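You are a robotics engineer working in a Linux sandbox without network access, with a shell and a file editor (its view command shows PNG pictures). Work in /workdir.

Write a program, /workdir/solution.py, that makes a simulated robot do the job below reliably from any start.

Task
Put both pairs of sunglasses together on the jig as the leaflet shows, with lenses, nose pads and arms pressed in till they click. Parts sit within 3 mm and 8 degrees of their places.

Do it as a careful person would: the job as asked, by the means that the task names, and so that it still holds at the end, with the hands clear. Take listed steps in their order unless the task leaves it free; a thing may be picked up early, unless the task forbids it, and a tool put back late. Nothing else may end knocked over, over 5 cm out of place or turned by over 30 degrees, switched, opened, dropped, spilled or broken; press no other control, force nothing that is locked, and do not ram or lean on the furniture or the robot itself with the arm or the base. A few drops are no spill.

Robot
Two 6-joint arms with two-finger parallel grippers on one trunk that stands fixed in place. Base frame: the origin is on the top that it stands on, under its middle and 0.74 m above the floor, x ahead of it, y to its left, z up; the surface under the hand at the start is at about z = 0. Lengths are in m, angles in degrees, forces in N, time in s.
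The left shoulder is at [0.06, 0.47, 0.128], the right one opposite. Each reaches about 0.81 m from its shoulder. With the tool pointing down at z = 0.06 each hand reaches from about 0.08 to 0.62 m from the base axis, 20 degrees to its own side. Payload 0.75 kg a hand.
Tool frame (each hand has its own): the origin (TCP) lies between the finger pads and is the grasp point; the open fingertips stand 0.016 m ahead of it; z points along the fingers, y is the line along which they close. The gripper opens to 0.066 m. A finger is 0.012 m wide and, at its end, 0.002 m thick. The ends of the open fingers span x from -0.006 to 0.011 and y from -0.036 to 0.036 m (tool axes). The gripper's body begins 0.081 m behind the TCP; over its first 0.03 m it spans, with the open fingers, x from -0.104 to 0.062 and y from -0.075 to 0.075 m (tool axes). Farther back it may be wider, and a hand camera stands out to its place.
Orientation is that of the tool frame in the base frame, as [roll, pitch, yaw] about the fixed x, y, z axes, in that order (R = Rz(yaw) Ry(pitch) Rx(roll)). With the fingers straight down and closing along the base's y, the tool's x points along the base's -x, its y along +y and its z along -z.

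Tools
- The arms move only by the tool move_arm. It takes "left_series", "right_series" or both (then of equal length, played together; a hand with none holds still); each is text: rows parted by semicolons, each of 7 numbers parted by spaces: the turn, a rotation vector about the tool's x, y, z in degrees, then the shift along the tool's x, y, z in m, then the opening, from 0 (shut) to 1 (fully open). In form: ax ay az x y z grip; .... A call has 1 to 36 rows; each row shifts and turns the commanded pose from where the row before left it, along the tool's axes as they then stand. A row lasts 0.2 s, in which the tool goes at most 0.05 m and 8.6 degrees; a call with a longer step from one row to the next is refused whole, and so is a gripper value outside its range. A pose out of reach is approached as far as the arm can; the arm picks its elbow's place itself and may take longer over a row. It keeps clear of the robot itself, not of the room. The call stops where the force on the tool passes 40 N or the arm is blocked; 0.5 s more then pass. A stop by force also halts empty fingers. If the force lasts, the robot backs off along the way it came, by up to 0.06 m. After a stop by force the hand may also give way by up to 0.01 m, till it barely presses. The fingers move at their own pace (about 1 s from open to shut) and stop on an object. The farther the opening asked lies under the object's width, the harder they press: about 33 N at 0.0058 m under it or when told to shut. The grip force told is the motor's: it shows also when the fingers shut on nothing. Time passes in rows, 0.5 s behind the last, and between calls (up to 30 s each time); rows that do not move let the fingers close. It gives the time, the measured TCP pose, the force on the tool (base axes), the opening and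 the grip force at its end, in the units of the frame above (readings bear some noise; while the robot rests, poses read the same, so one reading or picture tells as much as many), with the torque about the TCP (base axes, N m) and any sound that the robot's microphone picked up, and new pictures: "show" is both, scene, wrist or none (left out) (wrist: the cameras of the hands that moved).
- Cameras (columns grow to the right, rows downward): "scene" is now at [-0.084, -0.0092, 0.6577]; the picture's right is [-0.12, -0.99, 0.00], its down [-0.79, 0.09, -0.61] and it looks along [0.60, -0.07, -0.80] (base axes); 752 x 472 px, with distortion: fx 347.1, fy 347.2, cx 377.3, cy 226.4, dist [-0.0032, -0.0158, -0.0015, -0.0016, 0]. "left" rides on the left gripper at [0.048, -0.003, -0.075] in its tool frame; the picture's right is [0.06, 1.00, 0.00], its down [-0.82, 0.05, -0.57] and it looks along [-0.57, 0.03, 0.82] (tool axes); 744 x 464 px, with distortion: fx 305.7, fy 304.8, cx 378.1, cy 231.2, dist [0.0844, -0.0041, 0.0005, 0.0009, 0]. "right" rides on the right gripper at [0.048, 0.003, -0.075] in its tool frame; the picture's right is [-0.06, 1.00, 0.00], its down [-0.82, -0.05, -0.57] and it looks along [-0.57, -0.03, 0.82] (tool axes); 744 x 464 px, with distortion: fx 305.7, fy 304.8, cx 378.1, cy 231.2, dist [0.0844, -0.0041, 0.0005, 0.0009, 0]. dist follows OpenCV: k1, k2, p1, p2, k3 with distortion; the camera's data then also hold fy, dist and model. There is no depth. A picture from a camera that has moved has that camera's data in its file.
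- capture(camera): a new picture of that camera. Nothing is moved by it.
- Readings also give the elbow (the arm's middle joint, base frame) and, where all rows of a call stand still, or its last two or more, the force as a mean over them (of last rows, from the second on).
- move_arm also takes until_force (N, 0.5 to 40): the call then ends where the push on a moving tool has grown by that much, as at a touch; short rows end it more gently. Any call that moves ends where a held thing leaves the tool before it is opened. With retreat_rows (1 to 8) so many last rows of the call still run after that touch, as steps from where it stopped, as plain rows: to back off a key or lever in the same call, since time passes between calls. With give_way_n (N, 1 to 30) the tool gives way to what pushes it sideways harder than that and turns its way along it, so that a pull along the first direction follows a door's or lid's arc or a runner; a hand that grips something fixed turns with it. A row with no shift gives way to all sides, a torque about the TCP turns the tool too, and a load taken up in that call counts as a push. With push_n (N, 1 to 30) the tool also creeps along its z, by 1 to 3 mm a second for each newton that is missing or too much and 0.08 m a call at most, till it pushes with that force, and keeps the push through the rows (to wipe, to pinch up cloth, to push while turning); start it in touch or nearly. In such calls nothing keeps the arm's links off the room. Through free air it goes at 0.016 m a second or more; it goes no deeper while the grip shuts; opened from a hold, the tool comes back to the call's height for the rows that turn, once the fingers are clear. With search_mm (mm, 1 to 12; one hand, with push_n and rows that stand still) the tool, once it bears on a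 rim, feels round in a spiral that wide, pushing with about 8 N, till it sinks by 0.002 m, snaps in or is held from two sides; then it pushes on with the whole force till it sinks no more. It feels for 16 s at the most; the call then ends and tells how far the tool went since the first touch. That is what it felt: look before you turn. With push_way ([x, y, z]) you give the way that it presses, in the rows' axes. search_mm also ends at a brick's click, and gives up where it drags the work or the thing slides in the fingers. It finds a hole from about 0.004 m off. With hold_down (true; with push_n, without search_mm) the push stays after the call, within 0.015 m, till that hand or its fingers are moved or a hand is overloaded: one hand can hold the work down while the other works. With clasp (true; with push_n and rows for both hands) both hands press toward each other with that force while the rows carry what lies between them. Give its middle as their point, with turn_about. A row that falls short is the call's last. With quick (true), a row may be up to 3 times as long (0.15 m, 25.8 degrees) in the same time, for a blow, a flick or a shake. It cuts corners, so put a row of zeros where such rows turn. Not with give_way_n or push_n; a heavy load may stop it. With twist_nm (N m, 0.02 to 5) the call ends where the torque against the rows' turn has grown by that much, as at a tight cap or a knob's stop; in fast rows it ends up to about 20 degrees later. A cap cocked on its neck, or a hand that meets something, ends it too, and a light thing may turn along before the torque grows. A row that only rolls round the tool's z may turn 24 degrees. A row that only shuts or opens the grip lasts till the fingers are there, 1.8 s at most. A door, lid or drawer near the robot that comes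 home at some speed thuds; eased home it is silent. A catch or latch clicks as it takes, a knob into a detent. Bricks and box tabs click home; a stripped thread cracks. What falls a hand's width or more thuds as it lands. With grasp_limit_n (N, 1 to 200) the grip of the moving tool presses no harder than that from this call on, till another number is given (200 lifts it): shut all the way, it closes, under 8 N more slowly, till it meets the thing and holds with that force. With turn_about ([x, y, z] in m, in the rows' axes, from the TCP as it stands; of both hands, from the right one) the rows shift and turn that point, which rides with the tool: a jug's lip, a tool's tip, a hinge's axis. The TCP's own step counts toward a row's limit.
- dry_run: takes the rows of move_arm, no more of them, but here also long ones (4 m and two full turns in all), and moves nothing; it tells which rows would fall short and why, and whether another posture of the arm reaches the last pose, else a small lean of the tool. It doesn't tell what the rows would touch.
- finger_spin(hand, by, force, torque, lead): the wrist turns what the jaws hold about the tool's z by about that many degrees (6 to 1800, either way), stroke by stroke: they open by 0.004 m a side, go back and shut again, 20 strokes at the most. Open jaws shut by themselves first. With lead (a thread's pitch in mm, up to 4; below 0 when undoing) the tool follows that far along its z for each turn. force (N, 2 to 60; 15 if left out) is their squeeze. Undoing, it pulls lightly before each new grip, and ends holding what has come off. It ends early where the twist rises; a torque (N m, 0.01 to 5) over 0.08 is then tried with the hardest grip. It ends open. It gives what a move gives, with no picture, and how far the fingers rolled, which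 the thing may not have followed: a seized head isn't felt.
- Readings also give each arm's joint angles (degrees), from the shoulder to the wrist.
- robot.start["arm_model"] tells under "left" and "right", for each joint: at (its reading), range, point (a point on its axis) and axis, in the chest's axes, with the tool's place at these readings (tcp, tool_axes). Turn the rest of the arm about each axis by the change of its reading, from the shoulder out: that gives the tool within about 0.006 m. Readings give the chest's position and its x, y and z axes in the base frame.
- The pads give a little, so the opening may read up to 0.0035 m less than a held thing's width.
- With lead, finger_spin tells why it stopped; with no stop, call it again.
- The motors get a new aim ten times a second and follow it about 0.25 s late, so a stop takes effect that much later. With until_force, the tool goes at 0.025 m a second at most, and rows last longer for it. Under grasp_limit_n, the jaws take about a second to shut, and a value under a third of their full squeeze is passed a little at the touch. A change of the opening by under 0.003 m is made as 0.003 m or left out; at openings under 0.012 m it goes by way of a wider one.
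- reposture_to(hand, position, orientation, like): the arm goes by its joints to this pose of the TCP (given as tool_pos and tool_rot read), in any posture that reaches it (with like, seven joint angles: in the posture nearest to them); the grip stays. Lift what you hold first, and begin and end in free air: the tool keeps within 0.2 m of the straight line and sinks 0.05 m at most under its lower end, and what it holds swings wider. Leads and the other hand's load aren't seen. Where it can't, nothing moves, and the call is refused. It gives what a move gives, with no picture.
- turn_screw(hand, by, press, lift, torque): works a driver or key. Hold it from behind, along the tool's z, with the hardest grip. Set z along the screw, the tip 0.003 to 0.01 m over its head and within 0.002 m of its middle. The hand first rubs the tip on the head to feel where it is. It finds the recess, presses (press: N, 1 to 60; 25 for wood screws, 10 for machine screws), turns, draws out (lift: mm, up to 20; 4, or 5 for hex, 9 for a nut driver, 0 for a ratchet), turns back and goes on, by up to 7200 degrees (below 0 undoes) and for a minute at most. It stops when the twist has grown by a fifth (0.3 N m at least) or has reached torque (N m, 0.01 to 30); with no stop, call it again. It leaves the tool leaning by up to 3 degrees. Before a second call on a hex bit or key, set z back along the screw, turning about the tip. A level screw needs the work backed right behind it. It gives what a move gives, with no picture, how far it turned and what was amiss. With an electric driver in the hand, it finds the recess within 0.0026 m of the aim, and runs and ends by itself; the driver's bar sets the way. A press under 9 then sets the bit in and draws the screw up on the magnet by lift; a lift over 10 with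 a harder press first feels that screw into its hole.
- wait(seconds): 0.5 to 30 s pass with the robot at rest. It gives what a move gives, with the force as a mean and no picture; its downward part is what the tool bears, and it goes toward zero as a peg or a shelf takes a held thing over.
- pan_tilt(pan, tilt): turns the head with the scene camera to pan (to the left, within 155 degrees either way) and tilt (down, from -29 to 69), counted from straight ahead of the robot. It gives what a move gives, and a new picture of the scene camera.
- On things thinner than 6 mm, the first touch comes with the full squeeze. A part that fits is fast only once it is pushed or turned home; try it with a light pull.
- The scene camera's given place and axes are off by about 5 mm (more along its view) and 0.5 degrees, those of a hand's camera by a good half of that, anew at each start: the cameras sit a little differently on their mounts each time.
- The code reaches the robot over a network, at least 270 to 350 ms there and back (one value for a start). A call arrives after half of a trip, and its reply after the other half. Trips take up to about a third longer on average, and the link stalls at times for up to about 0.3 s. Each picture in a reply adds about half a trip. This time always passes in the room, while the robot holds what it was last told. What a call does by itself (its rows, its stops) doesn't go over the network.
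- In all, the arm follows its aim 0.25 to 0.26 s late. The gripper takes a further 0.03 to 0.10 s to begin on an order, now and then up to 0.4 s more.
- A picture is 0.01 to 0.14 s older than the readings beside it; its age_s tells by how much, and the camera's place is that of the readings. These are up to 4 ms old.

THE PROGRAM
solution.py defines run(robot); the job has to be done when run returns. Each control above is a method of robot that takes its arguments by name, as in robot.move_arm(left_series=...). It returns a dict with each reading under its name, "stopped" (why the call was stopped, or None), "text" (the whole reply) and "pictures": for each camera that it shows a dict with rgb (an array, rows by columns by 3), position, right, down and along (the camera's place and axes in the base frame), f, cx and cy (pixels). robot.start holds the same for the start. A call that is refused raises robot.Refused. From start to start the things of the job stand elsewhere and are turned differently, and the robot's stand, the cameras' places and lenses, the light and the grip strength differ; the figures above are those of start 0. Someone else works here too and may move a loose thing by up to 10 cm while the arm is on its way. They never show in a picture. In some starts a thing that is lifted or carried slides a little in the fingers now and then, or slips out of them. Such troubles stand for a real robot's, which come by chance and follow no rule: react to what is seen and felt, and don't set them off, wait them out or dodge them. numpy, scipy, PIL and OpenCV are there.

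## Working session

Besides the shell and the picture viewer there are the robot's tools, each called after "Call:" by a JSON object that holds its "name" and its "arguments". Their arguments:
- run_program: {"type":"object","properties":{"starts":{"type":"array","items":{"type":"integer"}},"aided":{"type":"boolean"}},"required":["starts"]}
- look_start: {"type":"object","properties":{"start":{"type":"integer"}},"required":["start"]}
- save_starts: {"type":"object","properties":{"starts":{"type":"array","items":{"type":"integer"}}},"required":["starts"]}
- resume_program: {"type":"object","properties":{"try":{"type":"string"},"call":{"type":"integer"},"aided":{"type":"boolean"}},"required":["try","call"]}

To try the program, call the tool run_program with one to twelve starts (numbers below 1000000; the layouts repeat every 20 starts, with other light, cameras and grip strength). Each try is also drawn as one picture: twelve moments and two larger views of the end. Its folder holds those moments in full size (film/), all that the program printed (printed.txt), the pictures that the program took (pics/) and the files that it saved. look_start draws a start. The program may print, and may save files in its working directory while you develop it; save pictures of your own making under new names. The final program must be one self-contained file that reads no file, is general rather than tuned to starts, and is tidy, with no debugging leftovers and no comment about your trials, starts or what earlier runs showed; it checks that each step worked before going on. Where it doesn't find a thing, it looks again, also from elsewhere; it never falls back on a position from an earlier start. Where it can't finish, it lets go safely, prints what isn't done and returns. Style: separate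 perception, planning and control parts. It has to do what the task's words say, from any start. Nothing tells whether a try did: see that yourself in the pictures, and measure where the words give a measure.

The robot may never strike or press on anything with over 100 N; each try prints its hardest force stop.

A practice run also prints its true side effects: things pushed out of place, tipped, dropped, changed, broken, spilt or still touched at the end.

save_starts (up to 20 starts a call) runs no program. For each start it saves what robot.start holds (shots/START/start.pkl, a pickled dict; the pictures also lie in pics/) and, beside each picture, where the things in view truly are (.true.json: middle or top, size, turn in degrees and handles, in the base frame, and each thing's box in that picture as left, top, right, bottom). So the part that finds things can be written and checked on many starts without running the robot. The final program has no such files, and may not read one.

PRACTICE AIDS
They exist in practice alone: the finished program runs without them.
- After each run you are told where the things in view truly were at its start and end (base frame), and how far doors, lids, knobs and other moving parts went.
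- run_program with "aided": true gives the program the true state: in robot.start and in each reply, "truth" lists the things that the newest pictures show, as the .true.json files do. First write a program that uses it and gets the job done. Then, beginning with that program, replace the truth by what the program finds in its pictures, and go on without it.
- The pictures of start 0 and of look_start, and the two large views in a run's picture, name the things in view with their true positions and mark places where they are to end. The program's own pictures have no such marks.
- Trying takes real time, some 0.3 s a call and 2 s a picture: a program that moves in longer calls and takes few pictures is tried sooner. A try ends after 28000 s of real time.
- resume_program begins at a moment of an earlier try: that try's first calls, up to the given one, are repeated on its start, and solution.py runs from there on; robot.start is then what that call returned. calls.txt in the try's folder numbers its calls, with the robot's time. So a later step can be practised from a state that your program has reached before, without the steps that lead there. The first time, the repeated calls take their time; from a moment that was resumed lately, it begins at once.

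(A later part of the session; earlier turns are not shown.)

```bash
cd /workdir && cat src/c_perception.py
```

```text
# ======================================================================================================
# Perception: poses of known shapes from single pictures
# ======================================================================================================

class Picture:
    """A picture with its lens, the camera's pose and what is known to stand in its way."""

    def __init__(self, data):
        self.rgb = np.asarray(data["rgb"])
        self.smooth = cv2.GaussianBlur(self.rgb.astype(np.float32), (0, 0), 0.7)
        self.focal = np.array([data["f"], data.get("fy", data["f"])], float)
        self.centre = np.array([data["cx"], data["cy"]], float)
        self.dist = np.array(data.get("dist", np.zeros(5)), float)
        axes = Rotation.from_matrix(np.array([data["right"], data["down"], data["along"]], float).T)
        self.pose = pose(axes.as_matrix(), 1000 * np.array(data["position"], float))
        self.size = np.array(self.rgb.shape[1::-1])
        self.blinds = []
        self.directions = edge_directions(self.smooth)

    def pixels(self, points):
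        """Where points of the camera's frame show."""
        depth = np.maximum(points[..., 2], 1.0)
        x, y = np.clip(points[..., 0] / depth, -2, 2), np.clip(points[..., 1] / depth, -2, 2)
        k1, k2, p1, p2, k3 = self.dist
        r = x * x + y * y
        scale = 1 + r * (k1 + r * (k2 + r * k3))
        return self.centre + self.focal * np.stack([x * scale + 2 * p1 * x * y + p2 * (r + 2 * x * x),
                                                    y * scale + p1 * (r + 2 * y * y) + 2 * p2 * x * y], -1)

    def blind(self, corners):
        """Leaves out what lies in line with a convex body, given by its corners in the camera's frame."""
        self.blinds.append(ConvexHull(corners[:, :2] / np.maximum(corners[:, 2:], 5.0)).equations)

    def clear(self, points, margin=4.0):
        """Which points of the camera's frame show in the picture, away from its border and its blinds."""
        pixels = self.pixels(points)
        clear = (points[..., 2] > 15) & ((pixels > margin + 2) & (pixels < self.size - margin - 3)).all(-1)
        flat = points[..., :2] / np.maximum(points[..., 2:], 1.0)
        for sides in self.blinds:
            clear &= (flat @ sides[:, :2].T + sides[:, 2]).max(-1) > margin / self.focal[0]
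        return clear

    def colours(self, pixels):
        pixels = pixels.astype(np.float32)
        return cv2.remap(self.smooth, pixels[..., 0], pixels[..., 1], cv2.INTER_CUBIC, None, cv2.BORDER_REPLICATE)

    def from_above(self, xs, ys, z):
        """The picture laid on a level grid, and which of its cells it shows."""
        points = apply(inv(self.pose), np.stack([*np.meshgrid(xs, ys), np.full((len(ys), len(xs)), z)], -1))
        return self.colours(self.pixels(points)), self.clear(points)


def edge_directions(colours, blur=1.3):
    """The edges' directions as complex numbers of twice their angle, near 1 in size on a clear edge."""
    soft = cv2.GaussianBlur(colours, (0, 0), blur)
    slope = (cv2.Sobel(soft, -1, 1, 0) + 1j * cv2.Sobel(soft, -1, 0, 1)) / 8
    slope = np.take_along_axis(slope, np.abs(slope).argmax(2)[..., None], 2)[..., 0]
    return slope * slope / (np.abs(slope) ** 2 + 4)


def edge_pixels(picture, points, along, in_camera):
    """Where edge points show, and the edges' normals there."""
    pixels = picture.pixels(apply(in_camera, points))
    run = unit(picture.pixels(apply(in_camera, points + 0.1 * along)) - pixels)
    return pixels, np.stack([run[..., 1], -run[..., 0]], -1)


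def visible(picture, shape, in_camera):
    eye = inv(in_camera)[:3, 3]
    seen = shape.seen_from(eye) & picture.clear(apply(in_camera, shape.points))
    return shape.contour(eye)[seen], shape.along[seen]


def nearest_edges(picture, pixels, normals, reach):
    """How far along its normal the likeliest edge lies from each pixel, and how much that counts (0 to 1)."""
    steps = np.arange(-reach - 1, reach + 1.01, 0.25)
    line = pixels[:, None] + steps[None, :, None] * normals[:, None]
    aside = normals[:, None, ::-1] * [-1, 1]
    profile = sum(picture.colours(line + k * aside) for k in (-1, 0, 1)) / 3
    slope, steps = np.linalg.norm(profile[:, 4:] - profile[:, :-4], axis=2), steps[2:-2]
    peak = (slope[:, 1:-1] >= slope[:, :-2]) & (slope[:, 1:-1] > slope[:, 2:])
    merit = slope[:, 1:-1] * peak * np.exp(-0.5 * (steps[1:-1] / (0.8 * reach)) ** 2)
    best, rows = merit.argmax(1) + 1, np.arange(len(pixels))
    before, top, after = slope[rows, best - 1], slope[rows, best], slope[rows, best + 1]
    offset = steps[best] + 0.125 * (before - after) / np.minimum(before - 2 * top + after, -1e-6)
    weight = np.where((merit.max(1) > 0) & (top > 3), np.minimum(top / 15, 1), 0)
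    return np.where(weight > 0, offset, 0), weight


class Fit:
    """A shape's pose in the base frame, with the share and the number of its edge points that were found."""

    def __init__(self, where, share=0.0, count=0):
        self.pose, self.share, self.count = where, share, count


def refine(picture, shape, guess, spread, reaches=(6, 4, 3, 2, 2)):
    """Lays the shape's edges on the picture's. The guess is good to spread: six numbers in its own axes."""
    start = in_camera = inv(picture.pose) @ guess
    trust = (0.5 / np.array(spread, float)) ** 2
    for reach in reaches:
        points, along = visible(picture, shape, in_camera)
        if len(points) < 8:
            return Fit(guess)
        pixels, normals = edge_pixels(picture, points, along, in_camera)
        offset, weight = nearest_edges(picture, pixels, normals, reach)
        found = pixels + offset[:, None] * normals
        for _ in range(4):
            seen = apply(in_camera, points)
            miss = ((picture.pixels(seen) - found) * normals).sum(1)
            pull = np.c_[normals, -(normals * seen[:, :2]).sum(1) / seen[:, 2]] * picture.focal[0] / seen[:, 2:]
            pull = pull @ in_camera[:3, :3]
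            slope = np.c_[pull, np.radians(np.cross(points, pull))]
            counts = weight ** 2 / (1 + (miss / (reach / 5)) ** 2)
            change = np.linalg.solve(slope.T @ (slope * counts[:, None]) + np.diag(trust),
                                     slope.T @ (counts * miss) + trust * six(inv(start) @ in_camera))
            in_camera = in_camera @ step(-change)
    hits = (np.abs(miss) < 0.9) & (weight > 0)
    return Fit(picture.pose @ in_camera, hits.mean(), int(hits.sum()))


def search(picture, shape, guess, changes, sweep, keep=4):
    """The few best poses among changes of the guess, each also swept across the picture by so many pixels."""
    in_camera = inv(picture.pose) @ guess
    points, along = visible(picture, shape, in_camera)
    if len(points) < 8:
        return [guess]
    points, along = points[::1 + len(points) // 300], along[::1 + len(points) // 300]
    slopes = np.pad(picture.directions, sweep + 1)
    offsets = np.arange(-sweep, sweep + 1, 2)
    results = []
    for change in changes:
        pixels, normals = edge_pixels(picture, points, along, in_camera @ change)
        columns, rows = (np.clip(np.round(pixels), 0, picture.size - 1).astype(int) + sweep + 1).T
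        wanted = (normals[:, 0] - 1j * normals[:, 1]) ** 2
        score = (slopes[rows + offsets[:, None, None], columns + offsets[None, :, None]] @ wanted).real
        row, column = np.unravel_index(score.argmax(), score.shape)
        middle = apply(in_camera @ change, points).mean(0)
        across = np.array([offsets[column], offsets[row]]) * middle[2] / picture.focal
        results.append((score.max(), picture.pose @ shift(*across) @ in_camera @ change))
    return [where for _, where in sorted(results, key=lambda result: -result[0])[:keep]]


def best_of(fits):
    return max(fits, key=lambda fit: fit.count * fit.share)


def locate(picture, shape, guess, doubt):
    """The pose of a thing that lies within about doubt mm of the guess."""
    eye = inv(guess) @ picture.pose
    rolls, depths = np.linspace(-1, 1, 5) * min(doubt / 3, 5), np.linspace(-1, 1, 7) * min(doubt, 12)
    changes = [eye @ shift(z=depth) @ turn(z=roll) @ inv(eye) for depth in depths for roll in rolls]
    spread = [doubt] * 3 + [min(doubt / 4, 3)] * 3
    fits = [refine(picture, shape, start, spread, (8, 6, 4, 3, 2, 2))
            for start in search(picture, shape, guess, changes, 2 * int(1.5 * doubt + 2), 6)]
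    return best_of(fits + [refine(picture, shape, guess, spread)])


def in_fingers(picture, shape, tool, held, spread):
    """A held part's fit near where it was gripped, and the best one if it has slid down or swung since."""
    pinch = apply(inv(held), PINCH)
    shape, gripped = Shape().add(shape, -pinch), tool @ held @ shift(*pinch)
    axis, down = held[1, :3], -gripped[2, :3]
    changes = [shift(*way * down) @ turn(*swing * axis) for way in range(-2, 11) for swing in range(-24, 25, 2)]
    loose = np.add(spread, np.r_[0.3 + np.abs(down), np.abs(axis)])
    fits = (refine(picture, shape, gripped, spread),
            best_of([refine(picture, shape, start, loose) for start in search(picture, shape, gripped, changes, 2)]))
    return [Fit(fit.pose @ shift(*-pinch), fit.share, fit.count) for fit in fits]


def scan(picture, shape, middle, reach, yaws, keep=6, cell=2.0):
    """The likeliest poses of a thing that lies level, with its origin within reach (x, y) of the middle."""
    tops = (shape.side_b[:, 2] > 0.99) & (shape.rounding[:, 0] >= 0) & shape.seen_from(1e4 * UP)
    points, normals = shape.points[tops], shape.side_a[tops]
    half = int(np.hypot(*points[:, :2].T).max() / cell) + 2
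    xs, ys = (middle[k] + cell * np.arange(-(n := int(reach[k] / cell) + half), n + 1) for k in (0, 1))
    scores = np.zeros((len(yaws), len(ys), len(xs)), np.float32)
    for level in np.unique(np.round(points[:, 2] / 5)):
        chosen = np.round(points[:, 2] / 5) == level
        colours, shown = picture.from_above(xs, ys, middle[2] + points[chosen, 2].mean())
        directions = edge_directions(colours) * shown
        for score, yaw in zip(scores, yaws):
            columns, rows = np.round(apply(turn(z=yaw), points[chosen])[:, :2].T / cell).astype(int) + half
            wanted = np.zeros((2 * half + 1,) * 2, np.complex64)
            wanted[rows, columns] = (apply(turn(z=yaw), normals[chosen]) @ [1, 1j, 0]) ** 2
            score += sum(cv2.filter2D(np.float32(part(directions)), -1, np.float32(part(wanted)))
                         for part in (np.real, np.imag))
    scores, poses = scores[:, half:-half, half:-half], []
    for _ in range(keep):
        k, row, column = np.unravel_index(scores.argmax(), scores.shape)
        poses.append(shift(xs[column + half], ys[row + half], middle[2]) @ turn(z=yaws[k]))
        scores[max(k - 2, 0):k + 3, max(row - 6, 0):row + 7, max(column - 6, 0):column + 7] = -np.inf
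    return poses


def camera_mount(picture, tool, opening):
    """The hand camera's pose in the tool frame, from where the fingers show, and how well they fit."""
    shape = fingers_shape(opening)
    changes = [shift(*(depth * (inv(tool) @ picture.pose)[:3, 2])) for depth in range(-15, 16, 3)]
    fits = [refine(picture, shape, start, [9, 9, 9, 0.3, 0.3, 0.3])
            for start in search(picture, shape, tool, changes, 36)]
    best = max(fits, key=lambda fit: fit.count)
    return inv(best.pose) @ picture.pose, best.share
```

```bash
cd /workdir && cat src/d_control.py src/e_planning.py
```

```text
# ======================================================================================================
# Control: one arm with soft, sticky joints
# ======================================================================================================

FULL_OPENING = 66.0
JOINTS = [0, 1, 3, 4, 5, 6]                                 # base, shoulder, elbow and the three of the wrist
WRIST = np.array([0.0, 0.0, -200.0])
STICTION = np.array([0.18, 0.65, 0.55])                     # how far a joint's aim may lead before it slips
SAG = np.array([0.0, -0.75, -0.35, 0.0, 0.0, 0.0])          # the lead that just bears the arm's weight
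CREEP = np.array([0.025, 0.08])                             # the share of its lead that a stuck shoulder or elbow creeps a second
STIFFNESS = np.array([6.3, 6.3, 6.3, 2.0, 2.0, 2.0])        # N m a degree
SHOWN = 1.4                                                 # N m that the force reading shows for a degree of lead


class Trouble(Exception):
    """A step did not go as planned."""


class Linkage:
    """The arm's joints, from the shoulder out."""

    def __init__(self, start, side):
        model = start["arm_model"][side]
        self.at, self.ranges, axes, points = (np.array(model[key], float)[JOINTS] for key in ("at", "range", "axis", "point"))
        self.axes, self.points = unit(axes), 1000 * (points + start["chest position"])
        self.tool = pose(Rotation.from_matrix(np.transpose(model["tool_axes"])).as_matrix(),
                         1000 * np.add(model["tcp"], start["chest position"]))

    def follow(self, joints, point=(0, 0, 0)):
        """The tool's pose, and how a point of it shifts and the tool turns for one degree of each joint."""
        link, ways, pivots = pose(), [], []
        for axis, pivot, angle in zip(self.axes, self.points, joints - self.at):
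            ways.append(link[:3, :3] @ axis)
            pivots.append(apply(link, pivot))
            link = link @ shift(*pivot) @ turn(*axis * angle) @ shift(*-pivot)
        tool = link @ self.tool
        return tool, np.c_[np.radians(np.cross(ways, apply(tool, point) - pivots)), ways].T

    def slack(self, goal):
        """How far the joints stay from the ends of their ranges at a goal with the fingers down."""
        x, y = goal[:2, 3] - self.points[0, :2]
        base = np.degrees(np.arctan2(y, x))
        joints = np.array([base * self.axes[0, 2], 10, 80, 0, 90, (base - facing(goal)) * self.axes[0, 2]])
        for _ in range(12):
            tool, jacobian = self.follow(joints)
            change = np.linalg.solve(jacobian, gap(tool, goal))
            if np.abs(change).max() < 1:
                return np.minimum(joints - self.ranges[:, 0], self.ranges[:, 1] - joints).min()
            joints = joints + change / max(np.abs(change).max() / 25, 1)
        return -30.0


class Hand:
    """Keeps track of the aim that the motors were given, and steers by the lead of that aim, joint by joint."""

    def __init__(self, robot, side):
        self.robot, self.side = robot, side
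        self.linkage = Linkage(robot.start, side)
        self.clicks = 0
        self.take(robot.start)
        self.aim, self.grip = self.pose, self.opening
        self.mount = None
        self.rest = SAG.copy()
        self.braced = np.zeros(3)       # the wrist's lead against a push

    def take(self, reply):
        def reading(name):
            return np.array(reply[f"{self.side}_{name}"], float)
        self.reply = reply
        axes = Rotation.from_euler("xyz", reading("tool_rot"), degrees=True).as_matrix()
        self.pose = pose(axes, 1000 * reading("tool_pos"))
        self.opening = 1000 * float(reading("width"))
        self.force = reading("mean force" if f"{self.side}_mean force" in reply else "contact_force")
        self.joints = reading("joint angles")
        heard = " ".join(line for line in reply["text"].splitlines() if line.startswith("heard"))
        self.clicks += "snap" in heard or "click" in heard
        trace(self)  #dev
        if extra(self) or reply['stopped']: say('!!', reply['time_s'], reply['stopped'], extra(self))  #dev

    def jacobian(self, point=(0, 0, 0)):
        return self.linkage.follow(self.joints[JOINTS], point)[1]

    def lead_now(self):
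        return np.linalg.solve(self.jacobian(), gap(self.pose, self.aim))

    def strain(self):
        """The lead of the three big joints beyond their rest, as their motors' torques show it."""
        return -np.degrees(self.jacobian(WRIST)[:3, :3].T @ self.force) / 1000 / SHOWN

    def send(self, aims, **options):
        """Leads the aim through these poses, one a row."""
        for first in range(0, len(aims), 36):
            rows, last = [], None
            for aim in aims[first:first + 36]:
                change = np.zeros(6) if aim is last else six(inv(self.aim) @ aim)
                change, last = np.r_[np.round(change[:3], 1), np.round(change[3:], 2)], aim
                self.aim = self.aim @ step(change)
                rows.append("%.2f %.2f %.2f %.4f %.4f %.4f %.3f"
                            % (*change[3:], *change[:3] / 1000, self.grip / FULL_OPENING))
            self.take(self.robot.move_arm(**{self.side + "_series": "; ".join(rows)}, **options))
            if self.reply["stopped"] or "out of reach" in self.reply["text"]:
                self.aim = self.pose
                raise Trouble(self.reply["stopped"] or "a pose is out of reach")

    def glide(self, *aims, pace=30.0, hold=0):
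        """Straight lines through the aims, at pace mm a row, with a pause at each corner."""
        path, start = [], self.aim
        for aim in aims:
            way = gap(start, aim)
            count = int(max(np.linalg.norm(way[:3]) / pace, np.linalg.norm(way[3:]) / 7)) + 1
            path += path[-1:] + [moved(start, way * (k + 1) / count) for k in range(count)]
            start = aim
        self.send(path + path[-1:] * hold)

    def move(self, *goals, **options):
        """Straight lines through the goals, allowing for the arm's sag."""
        sag, self.braced = self.jacobian() @ self.rest, np.zeros(3)
        self.glide(*[moved(goal, sag) for goal in goals], **options)

    def renew_aim(self):
        """In free air, gives the aim outright, so that it is known for certain again."""
        for lift in (0, 5, 15, 30):
            aim = shift(z=lift) @ moved(self.pose, self.jacobian() @ self.rest)
            angles = Rotation.from_matrix(aim[:3, :3]).as_euler("xyz", degrees=True)
            try:
                self.take(self.robot.reposture_to(hand=self.side, position=list(aim[:3, 3] / 1000),
                                                  orientation=list(angles), like=list(self.joints)))
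            except self.robot.Refused:
                say('refused')  #dev
                continue
            self.aim = aim
            return

    def set_grip(self, opening):
        self.grip = opening
        self.send([self.aim] * 2)

    def lead(self, lead, wrist=(0, 0, 0), hold=3):
        """Sets the big joints' aims so far beyond where they would rest, and turns the wrist's aims by so much."""
        lead = np.r_[self.rest[:3] + lead, self.lead_now()[3:] + wrist]
        self.glide(moved(self.pose, self.jacobian() @ lead), hold=hold)

    def relax(self, hold=0):
        self.bear(np.zeros(3), np.zeros(3), hold)

    def miss(self, goal, point):
        """Where the shoulder alone would bring a point of the tool beside its place at the goal, and its height."""
        sink = self.jacobian(point)[:3, 1]
        miss = apply(goal, point) - apply(self.pose, point)
        return (miss - sink * miss[2] / sink[2])[:2], -miss[2]

    def settle(self, goal, point, across, above, rounds=14):
        """Brings a point of the tool over its place at the goal: within across, at a height in the range above."""
        t0 = self.reply['time_s']  #dev
        lead = np.zeros(3)
        for count in range(rounds):
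            aside, height = self.miss(goal, point)
            if np.linalg.norm(aside) < across and above[0] <= height <= above[1]:
                break
            jacobian = self.jacobian(point)
            miss = np.r_[aside, 0] + jacobian[:3, 1] / jacobian[2, 1] * (np.mean(above) - height)
            wrist = np.linalg.solve(jacobian, np.r_[miss, gap(self.pose, goal)[3:]])[3:]
            wrist = np.where(np.abs(wrist) > (0.7 if count == 0 else 1.3), wrist, 0)
            need = np.linalg.solve(jacobian[:3, :3], miss - jacobian[:3, 3:] @ wrist)
            reach = np.abs(need) * np.linalg.norm(jacobian[:3, :3], axis=0)
            need *= reach > [0.4 * across, 0.3 * (above[1] - above[0]), 0.4 * across]
            lead, seconds = self.lead_for(need, lead)
            j0 = self.joints[JOINTS]  #dev
            self.lead(lead, wrist, max(3, int((seconds - 1) / 0.2)))
            if VERBOSE: say('      ', aside, '%.2f' % height, 'need', need, wrist, 'lead', lead, '%.1f' % seconds, 'went', self.joints[JOINTS] - j0, self.strain())  #dev
            self.rest[1:3] += 0.25 * (self.lead_now()[:3] - self.strain() - self.rest[:3])[1:]
            self.rest = np.clip(self.rest, SAG - 1, SAG + 1)
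        aside, height = self.miss(goal, point)
        say('   settle', count, '%.0fs' % (self.reply['time_s'] - t0), aside, '%.2f' % height, gap(self.pose, goal)[3:], self.rest[1:3])  #dev
        return np.linalg.norm(aside)

    def lead_for(self, need, last):
        """The leads that turn the joints as needed, and for how long: big steps by slipping, small ones by creeping."""
        slips = np.abs(need) > [0, 0.2, 0.15]
        lead = np.where(slips, np.abs(need) + STICTION * [0.7, 0.75, 0.6], 0)
        creep, most = np.abs(need[1:]) / CREEP, 0.65 * STICTION[1:]
        seconds = 0 if slips[1:].any() else np.clip((creep / most).max(), 1.5, 5)
        lead[1:] = np.where(slips[1:], lead[1:], np.minimum(creep / max(seconds, 1.5), most))
        lead[1] += 0.45 * (slips[1] and need[1] < 0)
        if need[0] * last[0] > 0:
            lead[0] = max(lead[0], min(abs(self.lead_now()[0]), 2 * STICTION[0]) + abs(need[0]))
        return np.sign(need) * lead, seconds

    def sink(self, point, lowest):
        """Lets the shoulder alone down gently, till a point of the tool rests on something or is this low."""
        heights = [np.inf, np.inf, apply(self.pose, point)[2]]
        while heights[-1] > lowest and heights[-3] - heights[-1] > 0.3 and len(heights) < 16:
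            self.lead([0, STICTION[1] + 0.2, 0])
            heights.append(apply(self.pose, point)[2])
        say('   sink', np.array(heights[2:]) - lowest)  #dev

    def bear(self, point, force, hold=3):
        """Has a point of the tool push with this force, or come nearer to what it is to push on."""
        lead = np.degrees(self.jacobian(point)[:3].T @ force) / 1000 / STIFFNESS
        wrist, self.braced = lead[3:] - self.braced, lead[3:]
        self.lead(lead[:3] + [0, 0.55 * np.any(force), 0], wrist, hold)

    def picture(self):
        self.send([self.aim] * 2, show="wrist")
        picture = Picture(self.reply["pictures"][self.side])
        if self.mount is not None:
            picture.pose = self.pose @ self.mount
            for body in finger_bodies(self.opening):
                picture.blind(apply(inv(self.mount), body))
        return picture


# ======================================================================================================
# Planning: the parts and their order, how to hold each, and ways round what stands up
# ======================================================================================================

VIEW = 70.0           # how far back along the fingers the hand first looks at its goal
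DECK = 60.0           # all but the arms lies under this height
LET_GO = 7.0          # how much wider than a part the fingers open to leave it
RACK_LEAN = -0.9      # how the arms lean in their rack
ROOM = 16.0           # the room that is worth seeking round the hand


def tips_at(x, y, z, yaw=0.0, pitch=0.0):
    """The tool's pose with its fingertips at this place."""
    return shift(x, y, z) @ fingers_down(yaw, pitch) @ shift(*-TIPS)


def backed(tool, way):
    return tool @ shift(z=-way)


class Kind:
    """A kind of part: its shape, its width between the fingers, their opening round it, and the ways to hold it."""

    def __init__(self, name, shape, width, opening, play, grasps, turns=(0,)):
        self.name, self.shape, self.width, self.opening = name, shape, width, opening
        self.play = play                    # how far it may move, in its own axes, as it is gripped
        self.grasps, self.turns = grasps, turns


FRONT = Kind("front", front_shape(), 2 * RIM_RADIUS, 66, [2, 2, 1, 2, 1, 2],
             [tips_at(0, -side * RIM_Y, -0.5, side * yaw, pitch)
              for pitch in (-5, 5, 15) for yaw in (90, 70, 110) for side in (-1, 1)])
LENS = Kind("lens", lens_shape(), 2 * LENS_RADIUS, 55, [1, 1, 0.5, 2, 2, 0.1],
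            [tips_at(0, 0, -1.0, 0, pitch) for pitch in (-7, -12, 0)], turns=range(-120, 121, 15))
PAD = Kind("nose pad", pad_shape(), 2 * PAD_HALF_WIDTH, 26, [1, 0.5, 0.3, 0.5, 2, 0.5],
           [tips_at(0, 0, 4.5, 0, pitch) for pitch in (16, 20, 24)])
ARM = Kind("arm", arm_shape(), 2 * ARM_HALF_WIDTH, 24, [0.25, 0.5, 0.3, 0.4, 0.6, 0.3], [tips_at(0, 0, 43, 0, 39)])


class Part:
    """One part, with its place on its board and its place on the front."""

    def __init__(self, kind, on_board, on_front):
        self.kind, self.on_board, self.on_front = kind, np.array(on_board, float), np.array(on_front, float)
        self.state = "on board"             # later "held", "laid" at its place, "loose" elsewhere, or "mounted"
        self.lies = None                    # its pose when loose, if that is known


class Pair:
    """One pair of sunglasses: its parts in the leaflet's order, and its nest on the jig."""

    def __init__(self, name, lens_hue, nest_side):
        self.name, self.lens_hue = name, lens_hue
        self.nest = np.array([0, nest_side * NEST_Y, NEST_Z])
        sides = (-nest_side, nest_side)
        self.parts = [Part(FRONT, (-55, 0, 20), (0, 0, 0)),
                      *(Part(LENS, (8.1, side * 50, 21.6), (0, side * RIM_Y, LEDGE)) for side in sides),
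                      Part(PAD, (13.1, 0, 19.9), (PEG_X, 0, BRIDGE_TOP)),
                      *(Part(ARM, (65.1, side * 35, 10), (SOCKET_X, side * SOCKET_Y, SOCKET_TOP - TENON)) for side in sides)]

    def those(self, state, but=None):
        return [part for part in self.parts if part.state == state and part is not but]

    def board(self):
        """The board's shape with what lies on it."""
        shape = board_shape()
        for part in self.those("on board"):
            shape.add(part.kind.shape, part.on_board)
        return shape

    def glasses(self):
        """The shape of what is put together so far."""
        shape = Shape()
        for part in self.those("mounted"):
            shape.add(part.kind.shape, part.on_front)
        return shape


def loaded_jig(pairs):
    shape = jig_shape()
    for pair in pairs:
        shape.add(pair.glasses(), pair.nest)
    return shape


def standing_arms(pair, board, pairs, jig, but=None):
    """Points on the arms that stand in this pair's board or on the jig."""
    places = [board @ shift(*part.on_board) for part in pair.those("on board", but) if part.kind is ARM]
    places += [jig @ shift(*other.nest + part.on_front)
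               for other in pairs for part in other.those("mounted", but) if part.kind is ARM]
    return np.vstack([apply(place, ARM.shape.points[::4]) for place in places] + [1e4 * UP])


def room(tool, boxes, obstacles):
    """How near the hand comes to any of these points."""
    points = apply(inv(tool), obstacles)[:, None]
    return np.linalg.norm(np.maximum(0, np.maximum(boxes[:, ::2] - points, points - boxes[:, 1::2])), axis=2).min()


def best_turn(kind, grasp, opening, where, liked, linkage, obstacles):
    """The merit of a grasp on a part that lies there, and the turn of a round part that serves it best."""
    def merit(angle):
        tools = [backed(where @ turn(z=angle) @ grasp, way) for way in (0, VIEW / 2, VIEW)]
        nearest = min(room(tool, hand_boxes(opening), obstacles) for tool in tools)
        slack = min(linkage.slack(tool) for tool in tools[::2])
        return min(nearest, ROOM) - 2 * max(14 - slack, 0) - abs(angle - liked) / 30
    return max((merit(angle), angle) for angle in kind.turns)


def plan_grasp(part, source, target, linkage, obstacles):
    """The grasp that leaves the most room at both places, and a round part's turn at each."""
    liked = 90 * np.sign(part.on_front[1]) * (part.kind is LENS)
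    plans = []
    for rank, grasp in enumerate(part.kind.grasps):
        taking, taken = best_turn(part.kind, grasp, part.kind.opening, source, liked, linkage, obstacles)
        laying, laid = best_turn(part.kind, grasp, part.kind.width + LET_GO, target, -liked, linkage, obstacles)
        plans.append((min(taking, laying) + 0.2 * max(taking, laying) - 0.2 * rank, rank, taken, laid))
        if min(taking, laying) > ROOM - 1:
            break
    _, rank, taken, laid = max(plans)
    say('   plan', np.array(max(plans)))  #dev
    return part.kind.grasps[rank], turn(z=taken), turn(z=laid)


def plan_way(start, goal, boxes, linkage, obstacles):
    """The corners of a low way that keeps clear: up, across (round the near side if need be) and down."""
    def raised(tool, lift):
        corners = boxes[:, [[x, y, z] for x in (0, 1) for y in (2, 3) for z in (4, 5)]]
        return shift(z=max(DECK + lift - apply(tool, corners)[..., 2].min(), 0)) @ tool

    ways = []
    for lift, back in sorted(((lift, back) for lift in (0, 30, 70, 140) for back in (0, 60, 120)), key=lambda way: 2 * way[0] + way[1]):
        first, last = raised(start, lift), raised(goal, lift)
        middle = shift(*(first[:3, 3] + last[:3, 3]) / 2 - [back, 0, 0]) @ fingers_down((facing(first) + facing(last)) / 2)
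        middle = middle @ turn(y=np.degrees(np.arcsin((first[2, 0] + last[2, 0]) / 2)))
        corners = [start, first, middle, last, goal]
        rooms = [min(room(moved(a, share * gap(a, b)), boxes, obstacles), 1.5 * ROOM)
                 for a, b in zip(corners, corners[1:]) for share in np.linspace(0, 1, 9)]
        merit = min(rooms) - 2 * max(8 - min(linkage.slack(corner) for corner in (first, middle, last)), 0)
        ways.append((merit, -len(ways), corners))
        if merit >= min(rooms[0], rooms[-1]) - 1:
            break
    corners = max(ways, key=lambda way: way[:2])[2]
    if len(ways) > 1: say('   way', len(ways), '%.0f' % max(w[0] for w in ways))  #dev
    return [corner for corner, before in zip(corners[1:], corners) if not np.allclose(corner, before)]
```

```bash
cd /workdir && cat src/f_job.py src/devrun.py src/exp.py src/dev.py
```

```text
# ======================================================================================================
# The job
# ======================================================================================================

GOOD = 0.6            # the share of a shape's edges that must be found for it to count as seen
PUSHES = (4, 8, 12, 16, 20, 24, 28, 32)
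ATTEMPTS = 6


def parking(hand):
    return tips_at(260, np.sign(hand.linkage.points[0, 1]) * 440, 230)


def get_ready(hand):
    """Parks the hand clear of the work, and measures where its camera sits."""
    hand.grip = FULL_OPENING
    hand.move(parking(hand), pace=40)
    tries = []
    for pitch in (0, 25, -25):
        hand.move(parking(hand) @ turn(y=-pitch))
        tries.append(camera_mount(hand.picture(), hand.pose, hand.opening))
        if tries[-1][1] > 0.8:
            break
    hand.mount = max(tries, key=lambda found: found[1])[0]
    say('mount', hand.side, six(hand.mount), [t[1] for t in tries])  #dev


def survey(picture, shape, middle, reach):
    """Where a level thing stands on the table, as the scene camera sees it."""
    guesses = scan(picture, shape, middle, reach, np.arange(-60, 61, 4))
    return best_of([refine(picture, shape, guess, [8, 8, 2, 0.3, 0.3, 4], (4, 3, 2, 2)) for guess in guesses])


def lens_hue(picture, board, pair):
    """The hue of the lenses on a board."""
    spots = np.vstack([part.on_board + [x, y, LENS_HEIGHT] for part in pair.parts if part.kind is LENS
                       for x, y in rectangle(0, 0, 11, 11)[:4]])
    colour = np.median(picture.colours(picture.pixels(apply(inv(picture.pose) @ board, spots))[None])[0], axis=0)
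    return cv2.cvtColor(np.float32([[colour]]), cv2.COLOR_RGB2HSV)[0, 0, 0]


def scene_picture(robot):
    return Picture(robot.capture(camera="scene")["pictures"]["scene"])


class Lost(Trouble):
    """The board or the jig is not where it was last seen."""


class Fitter:
    """One hand putting one pair together. Board and jig are kept as this hand's camera last saw them."""

    def __init__(self, hand, pair, pairs, board, jig):
        self.hand, self.pair, self.pairs = hand, pair, pairs
        self.board, self.jig = board, jig
        self.bearings = False               # whether this hand has seen both since the scene camera did
        self.front = shift(*pair.nest)      # the front's pose on the jig
        self.part = None                    # the part in work
        self.gripped = self.held = None     # its pose in the tool frame, as gripped and as last seen
        self.laid = pose()                  # the turn that a round part is laid with
        self.clicks = 0                     # the clicks heard before this part

    # -- looking ---------------------------------------------------------------------------------------

    def picture(self):
        """A picture from the hand, in which a held part is measured anew and then left out."""
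        picture = self.hand.picture()
        if self.part and self.part.state == "held":
            self.measure_held(picture)
            for body in self.part.kind.shape.hulls():
                picture.blind(apply(inv(self.hand.mount) @ self.held, body))
        return picture

    def holds(self):
        return abs(self.hand.opening + 1 - self.part.kind.width) < 2.5

    def measure_held(self, picture):
        kind, tool = self.part.kind, self.hand.pose
        if not self.holds():
            raise Trouble(f"the {kind.name} is not between the fingers")
        fit, slid = in_fingers(picture, kind.shape, tool, self.gripped, kind.play)
        if kind in (FRONT, LENS) and fit.share > GOOD and np.linalg.norm(self.held_off()) < 14:
            return                          # this near, the edges of its seat would mislead a finer measure
        if slid.share > GOOD and slid.share > fit.share + 0.08 and slid.count > fit.count + 4:
            say('   SLID', fit.share, fit.count, slid.share, slid.count, six(inv(self.gripped) @ inv(tool) @ slid.pose))  #dev
            fit, self.gripped = slid, inv(tool) @ slid.pose
        note('held', picture, kind.shape, fit, tool @ self.gripped, self.hand)  #dev
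        if fit.share > GOOD:
            self.held = inv(tool) @ fit.pose

    def find(self, picture, shape, guess, doubt, name):
        """The pose of the board or the jig, which should lie within doubt mm of the guess."""
        if doubt <= 3:
            fit, least = refine(picture, shape, guess, [2, 2, 2, 0.5, 0.5, 0.5]), GOOD - 0.15
        else:
            fit, least = locate(picture, shape, guess, doubt), GOOD
        if fit.share < least + 0.05 and doubt < 30:
            fit = best_of([fit, locate(picture, shape, guess, min(3 * doubt, 30))])
        note(name, picture, shape, fit, guess, self.hand)  #dev
        if fit.share < least or fit.count < 40:
            raise Lost(f"the {name} is not where it was")
        return fit.pose

    def see_source(self, doubt):
        """Looks at the part that is to be picked up, and gives its pose."""
        picture, part = self.picture(), self.part
        if part.state == "loose":
            fit = locate(picture, part.kind.shape, part.lies, doubt)
            note('loose', picture, part.kind.shape, fit, part.lies, self.hand)  #dev
            part.lies = fit.pose if fit.share > GOOD else None
        else:
            self.board = self.find(picture, self.pair.board(), self.board, doubt, "board")
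            shape = Shape().add(part.kind.shape).behind(board_shape(), -part.on_board)
            spread = [2, 2, 0.2, 0.2, 0.2, 2] if part.kind in (FRONT, LENS) else [0.3, 0.3, 0.1, 0.3, 0.25, 1]
            guess = self.board @ shift(*part.on_board) @ turn(y=RACK_LEAN * (part.kind is ARM))
            fit = refine(picture, shape, guess, spread)
            note('part', picture, shape, fit, guess, self.hand)  #dev
        if fit.share <= GOOD:
            raise Trouble(f"the {part.kind.name} is not where it was")
        return fit.pose

    def place(self):
        """The pose that the part is to have."""
        return self.jig @ self.front @ shift(*self.part.on_front)

    def see_target(self, doubt):
        """Looks at the jig and at the front on it."""
        picture = self.picture()
        self.jig = self.find(picture, loaded_jig(self.pairs), self.jig, doubt, "jig")
        if self.part.kind is not FRONT:
            fit = refine(picture, self.pair.glasses(), self.jig @ self.front, [0.4, 0.4, 0.15, 0.1, 0.1, 0.3], (3, 2, 2))
            note('front', picture, self.pair.glasses(), fit, self.jig @ shift(*self.pair.nest), self.hand)  #dev
            if fit.share > GOOD:
                self.front = inv(self.jig) @ fit.pose
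        if self.part.kind is ARM and doubt <= 3:
            fit = refine(picture, socket_shape(), self.place(), [0.3, 0.3, 0.15, 0.02, 0.02, 0.05], (3, 2, 2))
            note('socket', picture, socket_shape(), fit, self.place(), self.hand)  #dev
            if fit.share > GOOD:
                self.front = inv(self.jig) @ fit.pose @ shift(*-self.part.on_front)
        return picture

    def see_laid(self):
        """Looks at the part that was let go of, and gives its pose relative to its place."""
        picture, kind = self.see_target(5), self.part.kind
        fit = locate(picture, kind.shape, self.place() @ shift(z=1), 3)
        if fit.share < GOOD + 0.1:
            fit = best_of([fit, locate(picture, kind.shape, self.place() @ shift(z=3), 10)])
        note('placed', picture, kind.shape, fit, self.place(), self.hand)  #dev
        if fit.share < GOOD:
            self.part.state, self.part.lies = "loose", None
            raise Trouble(f"the {kind.name} is not at its place")
        return inv(self.place()) @ fit.pose

    def get_bearings(self):
        """A first look at the board and at the jig, from well above."""
        self.travel(self.jig @ tips_at(-40, self.pair.nest[1], 130))
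        self.jig = self.find(self.picture(), loaded_jig(self.pairs), self.jig, 30, "jig")
        if self.pair.those("on board"):
            self.travel(self.board @ tips_at(-50, 0, 190))
            self.board = self.find(self.picture(), self.pair.board(), self.board, 30, "board")
        self.bearings = True

    def look_round(self):
        """Finds the board and the jig anew with the scene camera."""
        self.travel(parking(self.hand))
        picture = scene_picture(self.hand.robot)
        jig = survey(picture, loaded_jig(self.pairs), (*self.jig[:2, 3], 0), (140, 140))
        board = survey(picture, self.pair.board(), (*self.board[:2, 3], 0), (140, 140))
        say('   round', jig.share, six(jig.pose), board.share, six(board.pose))  #dev
        self.jig, self.board, self.bearings = jig.pose, board.pose, False

    # -- moving ----------------------------------------------------------------------------------------

    def obstacles(self):
        return standing_arms(self.pair, self.board, self.pairs, self.jig, self.part)

    def travel(self, goal):
        holding = self.part and self.part.state == "held"
        boxes = hand_boxes(self.part.kind.width if holding else self.hand.grip)
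        if holding:
            points = apply(self.held, np.vstack(self.part.kind.shape.hulls()))
            boxes = np.vstack([boxes, np.c_[points.min(0), points.max(0)].ravel()])
        self.hand.move(*plan_way(self.hand.pose, goal, boxes, self.hand.linkage, self.obstacles()))

    def over(self, height, x=0.0):
        """The tool's pose that has the held part so high over its place."""
        return self.place() @ shift(x, 0, height) @ self.laid @ inv(self.held)

    def held_off(self):
        """The held part's offset from its place."""
        return apply(inv(self.place()) @ self.hand.pose, self.held[:3, 3])

    def bring(self, clear):
        """Carries the held part nearly to its place, with two looks on the way in."""
        hand, arm = self.hand, self.part.kind is ARM
        self.travel(self.over(clear + 22, -50) if arm else backed(self.over(clear), VIEW - 15))
        self.see_target(15)
        hand.move(self.over(clear + 10, -15) if arm else backed(self.over(clear), 18))
        self.see_target(6)
        hand.move(self.over(clear + 4), pace=8)
        hand.settle(self.over(clear), self.held[:3, 3], 1.0, (0.5, 3), rounds=5)

    def hover(self, clear, across, x=0.0):
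        """Steers the held part till a picture shows it just over its place."""
        for tolerance in across + np.array([0.1, 0.15, 0.25, 0.4, 0.6]):
            self.see_target(3)
            aside, height = self.hand.miss(self.over(clear, x), self.held[:3, 3])
            say('   miss', aside, '%.2f' % height)  #dev
            if np.linalg.norm(aside) < tolerance and -0.5 < height < 2.2:
                return
            self.hand.settle(self.over(clear, x), self.held[:3, 3], across, (0, 1.8), rounds=10)

    def lower(self, rim, sunk, across):
        """Lets the held part down till it has sunk past the rim of its socket, or the top of its peg."""
        hand = self.hand
        for x in (0, 0, 0, 0.8, -0.8, 1.5, -1.5):
            self.hover(rim + 1.2, across, x)
            hand.sink(self.held[:3, 3], self.place()[2, 3] + sunk - 0.7)
            say('   off', self.held_off())  #dev
            if self.held_off()[2] < sunk:
                return
            self.see_target(3)
            say('   off seen', self.held_off())  #dev
            if self.held_off()[2] < sunk:
                return
            if self.part.kind is ARM:
                self.correct_depth(rim - self.held_off()[2])
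            hand.settle(self.over(rim + 2), self.held[:3, 3], 1.5, (-0.5, 2.5), rounds=5)
        raise Trouble(f"the {self.part.kind.name} does not find its place")

    def correct_depth(self, rise):
        """Moves the held part's pose along the line of sight, so that it is higher by as much as a touch showed."""
        sight = self.held[:3, 3] - self.hand.mount[:3, 3]
        along = shift(*sight * np.clip(rise, -4, 4) / (self.hand.pose[2, :3] @ sight))
        self.gripped = self.held = along @ self.held

    def let_go(self, back):
        hand = self.hand
        hand.relax()
        self.part.state = "mounted" if self.clicked() else "laid"
        hand.set_grip(self.part.kind.width + LET_GO)
        hand.move(backed(hand.pose, back), pace=8)

    def clicked(self):
        return self.hand.clicks > self.clicks

    def press(self, point, forces=PUSHES):
        """Pushes down harder and harder till it clicks."""
        for force in forces:
            if not self.clicked():
                self.hand.bear(point, -force * UP)
                say('   push', force, apply(inv(self.place()) @ self.hand.pose, point), self.hand.force)  #dev

    def press_with_fingertips(self, top):
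        """Presses a part that lies at its place, in the middle of its top."""
        hand = self.hand
        hand.set_grip(0)
        goal = self.place() @ tips_at(0, 0, top + 1, facing(inv(self.place()) @ hand.pose), 0)
        hand.move(shift(z=4) @ goal, pace=10)
        hand.settle(goal, TIPS, 1.2, (0.3, 4), rounds=8)
        hand.sink(TIPS, self.place()[2, 3] + top - 1)
        self.press(TIPS)
        if self.clicked():
            self.part.state = "mounted"
        hand.relax()
        hand.move(backed(hand.pose, 30), pace=10)

    # -- the steps -------------------------------------------------------------------------------------

    def pick(self):
        hand, part, kind = self.hand, self.part, self.part.kind
        if part.state == "loose" and part.lies is None:
            raise Trouble(f"the {kind.name} is lost")
        where = part.lies if part.state == "loose" else self.board @ shift(*part.on_board)
        grasp, taken, self.laid = plan_grasp(part, where, self.place(), hand.linkage, self.obstacles())
        grasp = taken @ grasp
        hand.grip = max(kind.opening, 40)
        self.travel(backed(where @ grasp, VIEW))
        hand.move(backed(self.see_source(15) @ grasp, 24))
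        where = self.see_source(6)
        hand.grip = kind.opening
        hand.move(backed(where @ grasp, 3), pace=8)
        hand.settle(where @ grasp, TIPS, 1.2, (-0.3, 1.8), rounds=4)
        where = self.see_source(3)
        hand.settle(where @ grasp, TIPS, 0.6, (-0.5, 0.7))
        hand.relax(hold=3)
        self.gripped = self.held = pinched(inv(hand.pose) @ where @ taken, kind)
        p0 = hand.pose  #dev
        hand.set_grip(0)
        say('   grip', hand.opening, six(inv(where @ grasp) @ p0), six(inv(p0) @ hand.pose))  #dev
        if not self.holds():
            raise Trouble(f"the fingers missed the {kind.name}")
        part.state = "held"
        lifted = shift(z=42 if kind is ARM else 14) @ hand.pose
        hand.move(lifted, pace=5)
        self.picture()
        self.gripped = self.held
        hand.move(backed(lifted, 10 if kind is ARM else 45), pace=15)

    def lay(self):
        """Takes the held part to its place, presses it in if it can be pressed so, and lets go."""
        hand, kind = self.hand, self.part.kind
        self.clicks = hand.clicks
        if kind is FRONT:
            self.bring(2.5)
            self.hover(2.5, 0.4)
            hand.sink(self.held[:3, 3], self.place()[2, 3])
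            self.let_go(40)
        elif kind is LENS:
            tips = [tip + [0, side * LENS_RADIUS, 0] for tip in (TIP_FAR, TIP_NEAR) for side in (-1, 1)]
            clear = RIM_HEIGHT - LEDGE + 0.5 - np.clip(apply(inv(self.held), tips)[:, 2].min(), -4, 0)
            self.bring(clear)
            self.hover(clear, 0.45)
            self.let_go(25)
        elif kind is PAD:
            self.bring(6)
            self.lower(4.8, 2.8, 0.4)
            self.press(self.held[:3, 3], PUSHES[:6])
            self.let_go(25)
        else:
            self.bring(TENON + 1.2)
            for lean in (0, 3, -3):
                self.laid = turn(y=lean)
                self.lower(TENON, 4, 0.35)
                self.press(self.held[:3, 3])
                if self.clicked() or lean < 0:
                    break
                hand.relax()
                hand.move(shift(z=TENON + 3) @ hand.pose, pace=2)
            self.let_go(50)

    def finish(self):
        """Checks the part that was laid, and presses it home."""
        part, off = self.part, self.see_laid()
        aside, height = np.linalg.norm(off[:2, 3]), off[2, 3]
        if part.kind is FRONT and aside < 1.6 and apply(off, rectangle3(RIM_RADIUS, RIM_Y + RIM_RADIUS))[:, 2].max() < 1.4:
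            self.front, part.state = shift(*self.pair.nest) @ shift(*off[:2, 3]) @ turn(z=heading(off)), "mounted"
        elif part.kind is LENS and aside < 2.2 and tilt(off) < 5:
            self.press_with_fingertips(LENS_HEIGHT + 1.5)
        elif part.kind is PAD and aside < 1.5 and height < 4 and tilt(off) < 8:
            self.press_with_fingertips(PAD_HEIGHT + height)
        else:
            part.state, part.lies = "loose", self.place() @ off

    def recover(self):
        """Gets the hand into free air after a mishap, with the part if it still has it."""
        hand, part = self.hand, self.part
        hand.relax()
        if part.state == "held" and not self.holds():
            part.state, part.lies = "loose", None
        if part.state != "held":
            hand.set_grip(min(max(hand.opening + LET_GO, part.kind.opening), FULL_OPENING))
        hand.move(shift(z=40) @ hand.pose if part.state == "held" else backed(hand.pose, 50), pace=10)
        hand.renew_aim()

    def fit(self, part):
        """Takes a part, step by step, from wherever it is to its place."""
        self.part = part
        say('==', self.pair.name, part.kind.name, part.on_front, self.hand.reply['time_s'])  #dev
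        steps = {"on board": self.pick, "loose": self.pick, "held": self.lay, "laid": self.finish}
        last = None
        for _ in range(3 * ATTEMPTS):
            try:
                if isinstance(last, Trouble):
                    self.recover()
                if isinstance(last, Lost):
                    self.look_round()
                if part.state == "mounted":
                    return
                if not self.bearings:
                    self.get_bearings()
                last = steps[part.state]()
                say('   ->', part.state, self.hand.reply['time_s'])  #dev
            except Trouble as trouble:
                print(f"{self.pair.name} {part.kind.name}: {trouble}")
                last = trouble
                if part.state == "loose" and part.lies is None:  #dev
                    self.recover(); note('gone', self.picture(), part.kind.shape, Fit(pose()), pose(), self.hand); self.hand.grip = 66; self.travel(parking(self.hand)); p = scene_picture(self.hand.robot); note('scene', p, part.kind.shape, Fit(pose()), pose(), self.hand)  #dev
                    if part.kind is FRONT: raise  #dev
                    return  #dev
        raise Trouble(f"the {part.kind.name} could not be fitted")

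    def build(self):
        for part in self.pair.parts:
            self.fit(part)
        self.part = None
        self.travel(parking(self.hand))


def pinched(held, kind):
    """A part's pose in the tool frame once the fingers have centred it and turned it square to their pads."""
    if kind in (PAD, ARM):
        held = shift(*TIPS) @ turn(*np.degrees(np.cross(held[:3, 1], [0, np.sign(held[1, 1]), 0]))) @ shift(*-TIPS) @ held
    middle = apply(held, [0, np.sign(apply(inv(held), TIPS)[1]) * RIM_Y * (kind is FRONT), 0])
    return shift(y=-middle[1]) @ held


def rectangle3(half_x, half_y):
    return [(half_x, 0, 0), (-half_x, 0, 0), (0, half_y, 0), (0, -half_y, 0)]


def run(robot):
    hands = [Hand(robot, "left"), Hand(robot, "right")]
    pairs = [Pair("tortoiseshell", 130, 1), Pair("coral", 220, -1)]
    for hand in hands:
        get_ready(hand)
    picture = scene_picture(robot)
    jig = survey(picture, jig_shape(), (300, 0, 0), (220, 250))
    boards = [survey(picture, pairs[0].board(), (300, y, 0), (230, 280)) for y in (330, -330)]
    say(' ', *[(round(float(f.share), 2), *six(f.pose)[[0, 1, 5]].round().tolist()) for f in (jig, *boards)], *[lens_hue(picture, b.pose, pairs[0]) for b in boards])  #dev
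    for pair, hand, board in zip(pairs, hands, boards):
        fitter = Fitter(hand, pair, pairs, board.pose, jig.pose)
        try:
            fitter.build()
        except Trouble as trouble:
            print("Not done:", trouble)
            fitter.recover()
            fitter.travel(parking(hand))




import pickle
np.set_printoptions(precision=2,suppress=True,linewidth=170)
say=print
def extra(h):
    keys=('stops so far','stopped in','time_s','left_','right_','chest','head','left j','right j')
    return [l for l in h.reply['text'].split('\n') if not l.startswith(keys)]
LOG=[]
def note(name,pic,shape,fit,guess,hand):
    n=getattr(pic,'n',None)
    if n is None: n=pic.n=note.n=getattr(note,'n',0)+1
    say('  %3d %-6s %.2f %3d'%(n,name,fit.share,fit.count),six(inv(guess)@fit.pose))
    LOG.append(dict(n=n,name=name,shape=dict(shape.__dict__),pose=fit.pose,guess=guess,cam=pic.pose,blinds=list(pic.blinds),side=hand.side,tool=hand.pose,opening=hand.opening,time=hand.reply['time_s'],key=int(pic.rgb[::7,::7].astype(int).sum()),truth=hand.reply.get('truth')))
    with open('log.pkl','ab') as f: pickle.dump(LOG[-1],f)
def trace(h):
    if hasattr(h,'aim'):
        with open('trace.pkl','ab') as f: pickle.dump(dict(t=h.reply['time_s'],side=h.side,aim=h.aim,pose=h.pose,joints=h.joints,force=h.force,moment=h.reply[h.side+'_moment'],rest=h.rest.copy(),lead=h.lead_now(),strain=h.strain(),opening=h.opening),f)
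def truth(r,name):
    return [(t.get('name'),np.round(1000*np.array(t.get('middle',t.get('centre',t.get('top',[0,0,0])))),1)) for t in r.get('truth',[]) if name in t.get('name','')]
def restore(robot,run,n,index,held=False,rest=None):
    import glob
    L=[]
    with open(glob.glob(f'/workdir/runs/{run}*')[0]+'/log.pkl','rb') as f:
        while 1:
            try: L.append(pickle.load(f))
            except EOFError: break
    L=[e for e in L if e['n']<=n];side=L[-1]['side']
    last=lambda name:[e for e in L if e['name']==name and e['side']==side][-1]
    h=Hand(robot,side);h.mount=inv(L[-1]['tool'])@L[-1]['cam']
    pairs=[Pair("tortoiseshell",130,1),Pair("coral",220,-1)];parts=pairs[0].parts+pairs[1].parts
    for p in parts[:index]: p.state='mounted'
    F=Fitter(h,pairs[index//6],pairs,last('board')['pose'],last('jig')['pose']);F.part=parts[index]
    if index%6: F.front=inv(F.jig)@last('front')['pose']
    if held: e=last('held');F.held=F.gripped=inv(e['tool'])@e['pose'];F.part.state='held';h.grip=0
    if rest is not None: h.rest[1:3]=rest
    F.bearings=True;h.renew_aim()
    return F
VERBOSE=0
VERBOSE=0
def run(robot):
    F=restore(robot,'026',41,4,False,[-.8,-.3]);h=F.hand;h.grip=40
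    for p in F.pair.parts[4:]:
        F.fit(p);say(truth(h.reply,'tortoiseshell sunglasses arm'))
import json,pickle
np.set_printoptions(precision=2,suppress=True,linewidth=170)
def load(f):
    d=json.load(open(f[:-4]+'.json'));d['rgb']=cv2.imread(f)[...,::-1].copy();return Picture(d)
def draw(pic,items,k=2,crop=None,gamma=1):
    im=cv2.resize((255*(pic.rgb[...,::-1]/255.)**gamma).astype(np.uint8),None,fx=k,fy=k,interpolation=cv2.INTER_CUBIC)
    for j,(shape,where) in enumerate(items):
        c=inv(pic.pose)@where;P,T=visible(pic,shape,c)
        for u in pic.pixels(apply(c,P)): cv2.circle(im,tuple(int(v) for v in np.round(((u+.5)*k-.5)*16)),12,[(0,255,0),(255,255,0),(0,255,255),(255,0,255)][j%4],-1,cv2.LINE_AA,4)
    im=im[::-1,::-1]
    if crop: im=im[crop[1]*k:crop[3]*k,crop[0]*k:crop[2]*k]
    return np.ascontiguousarray(im)
```

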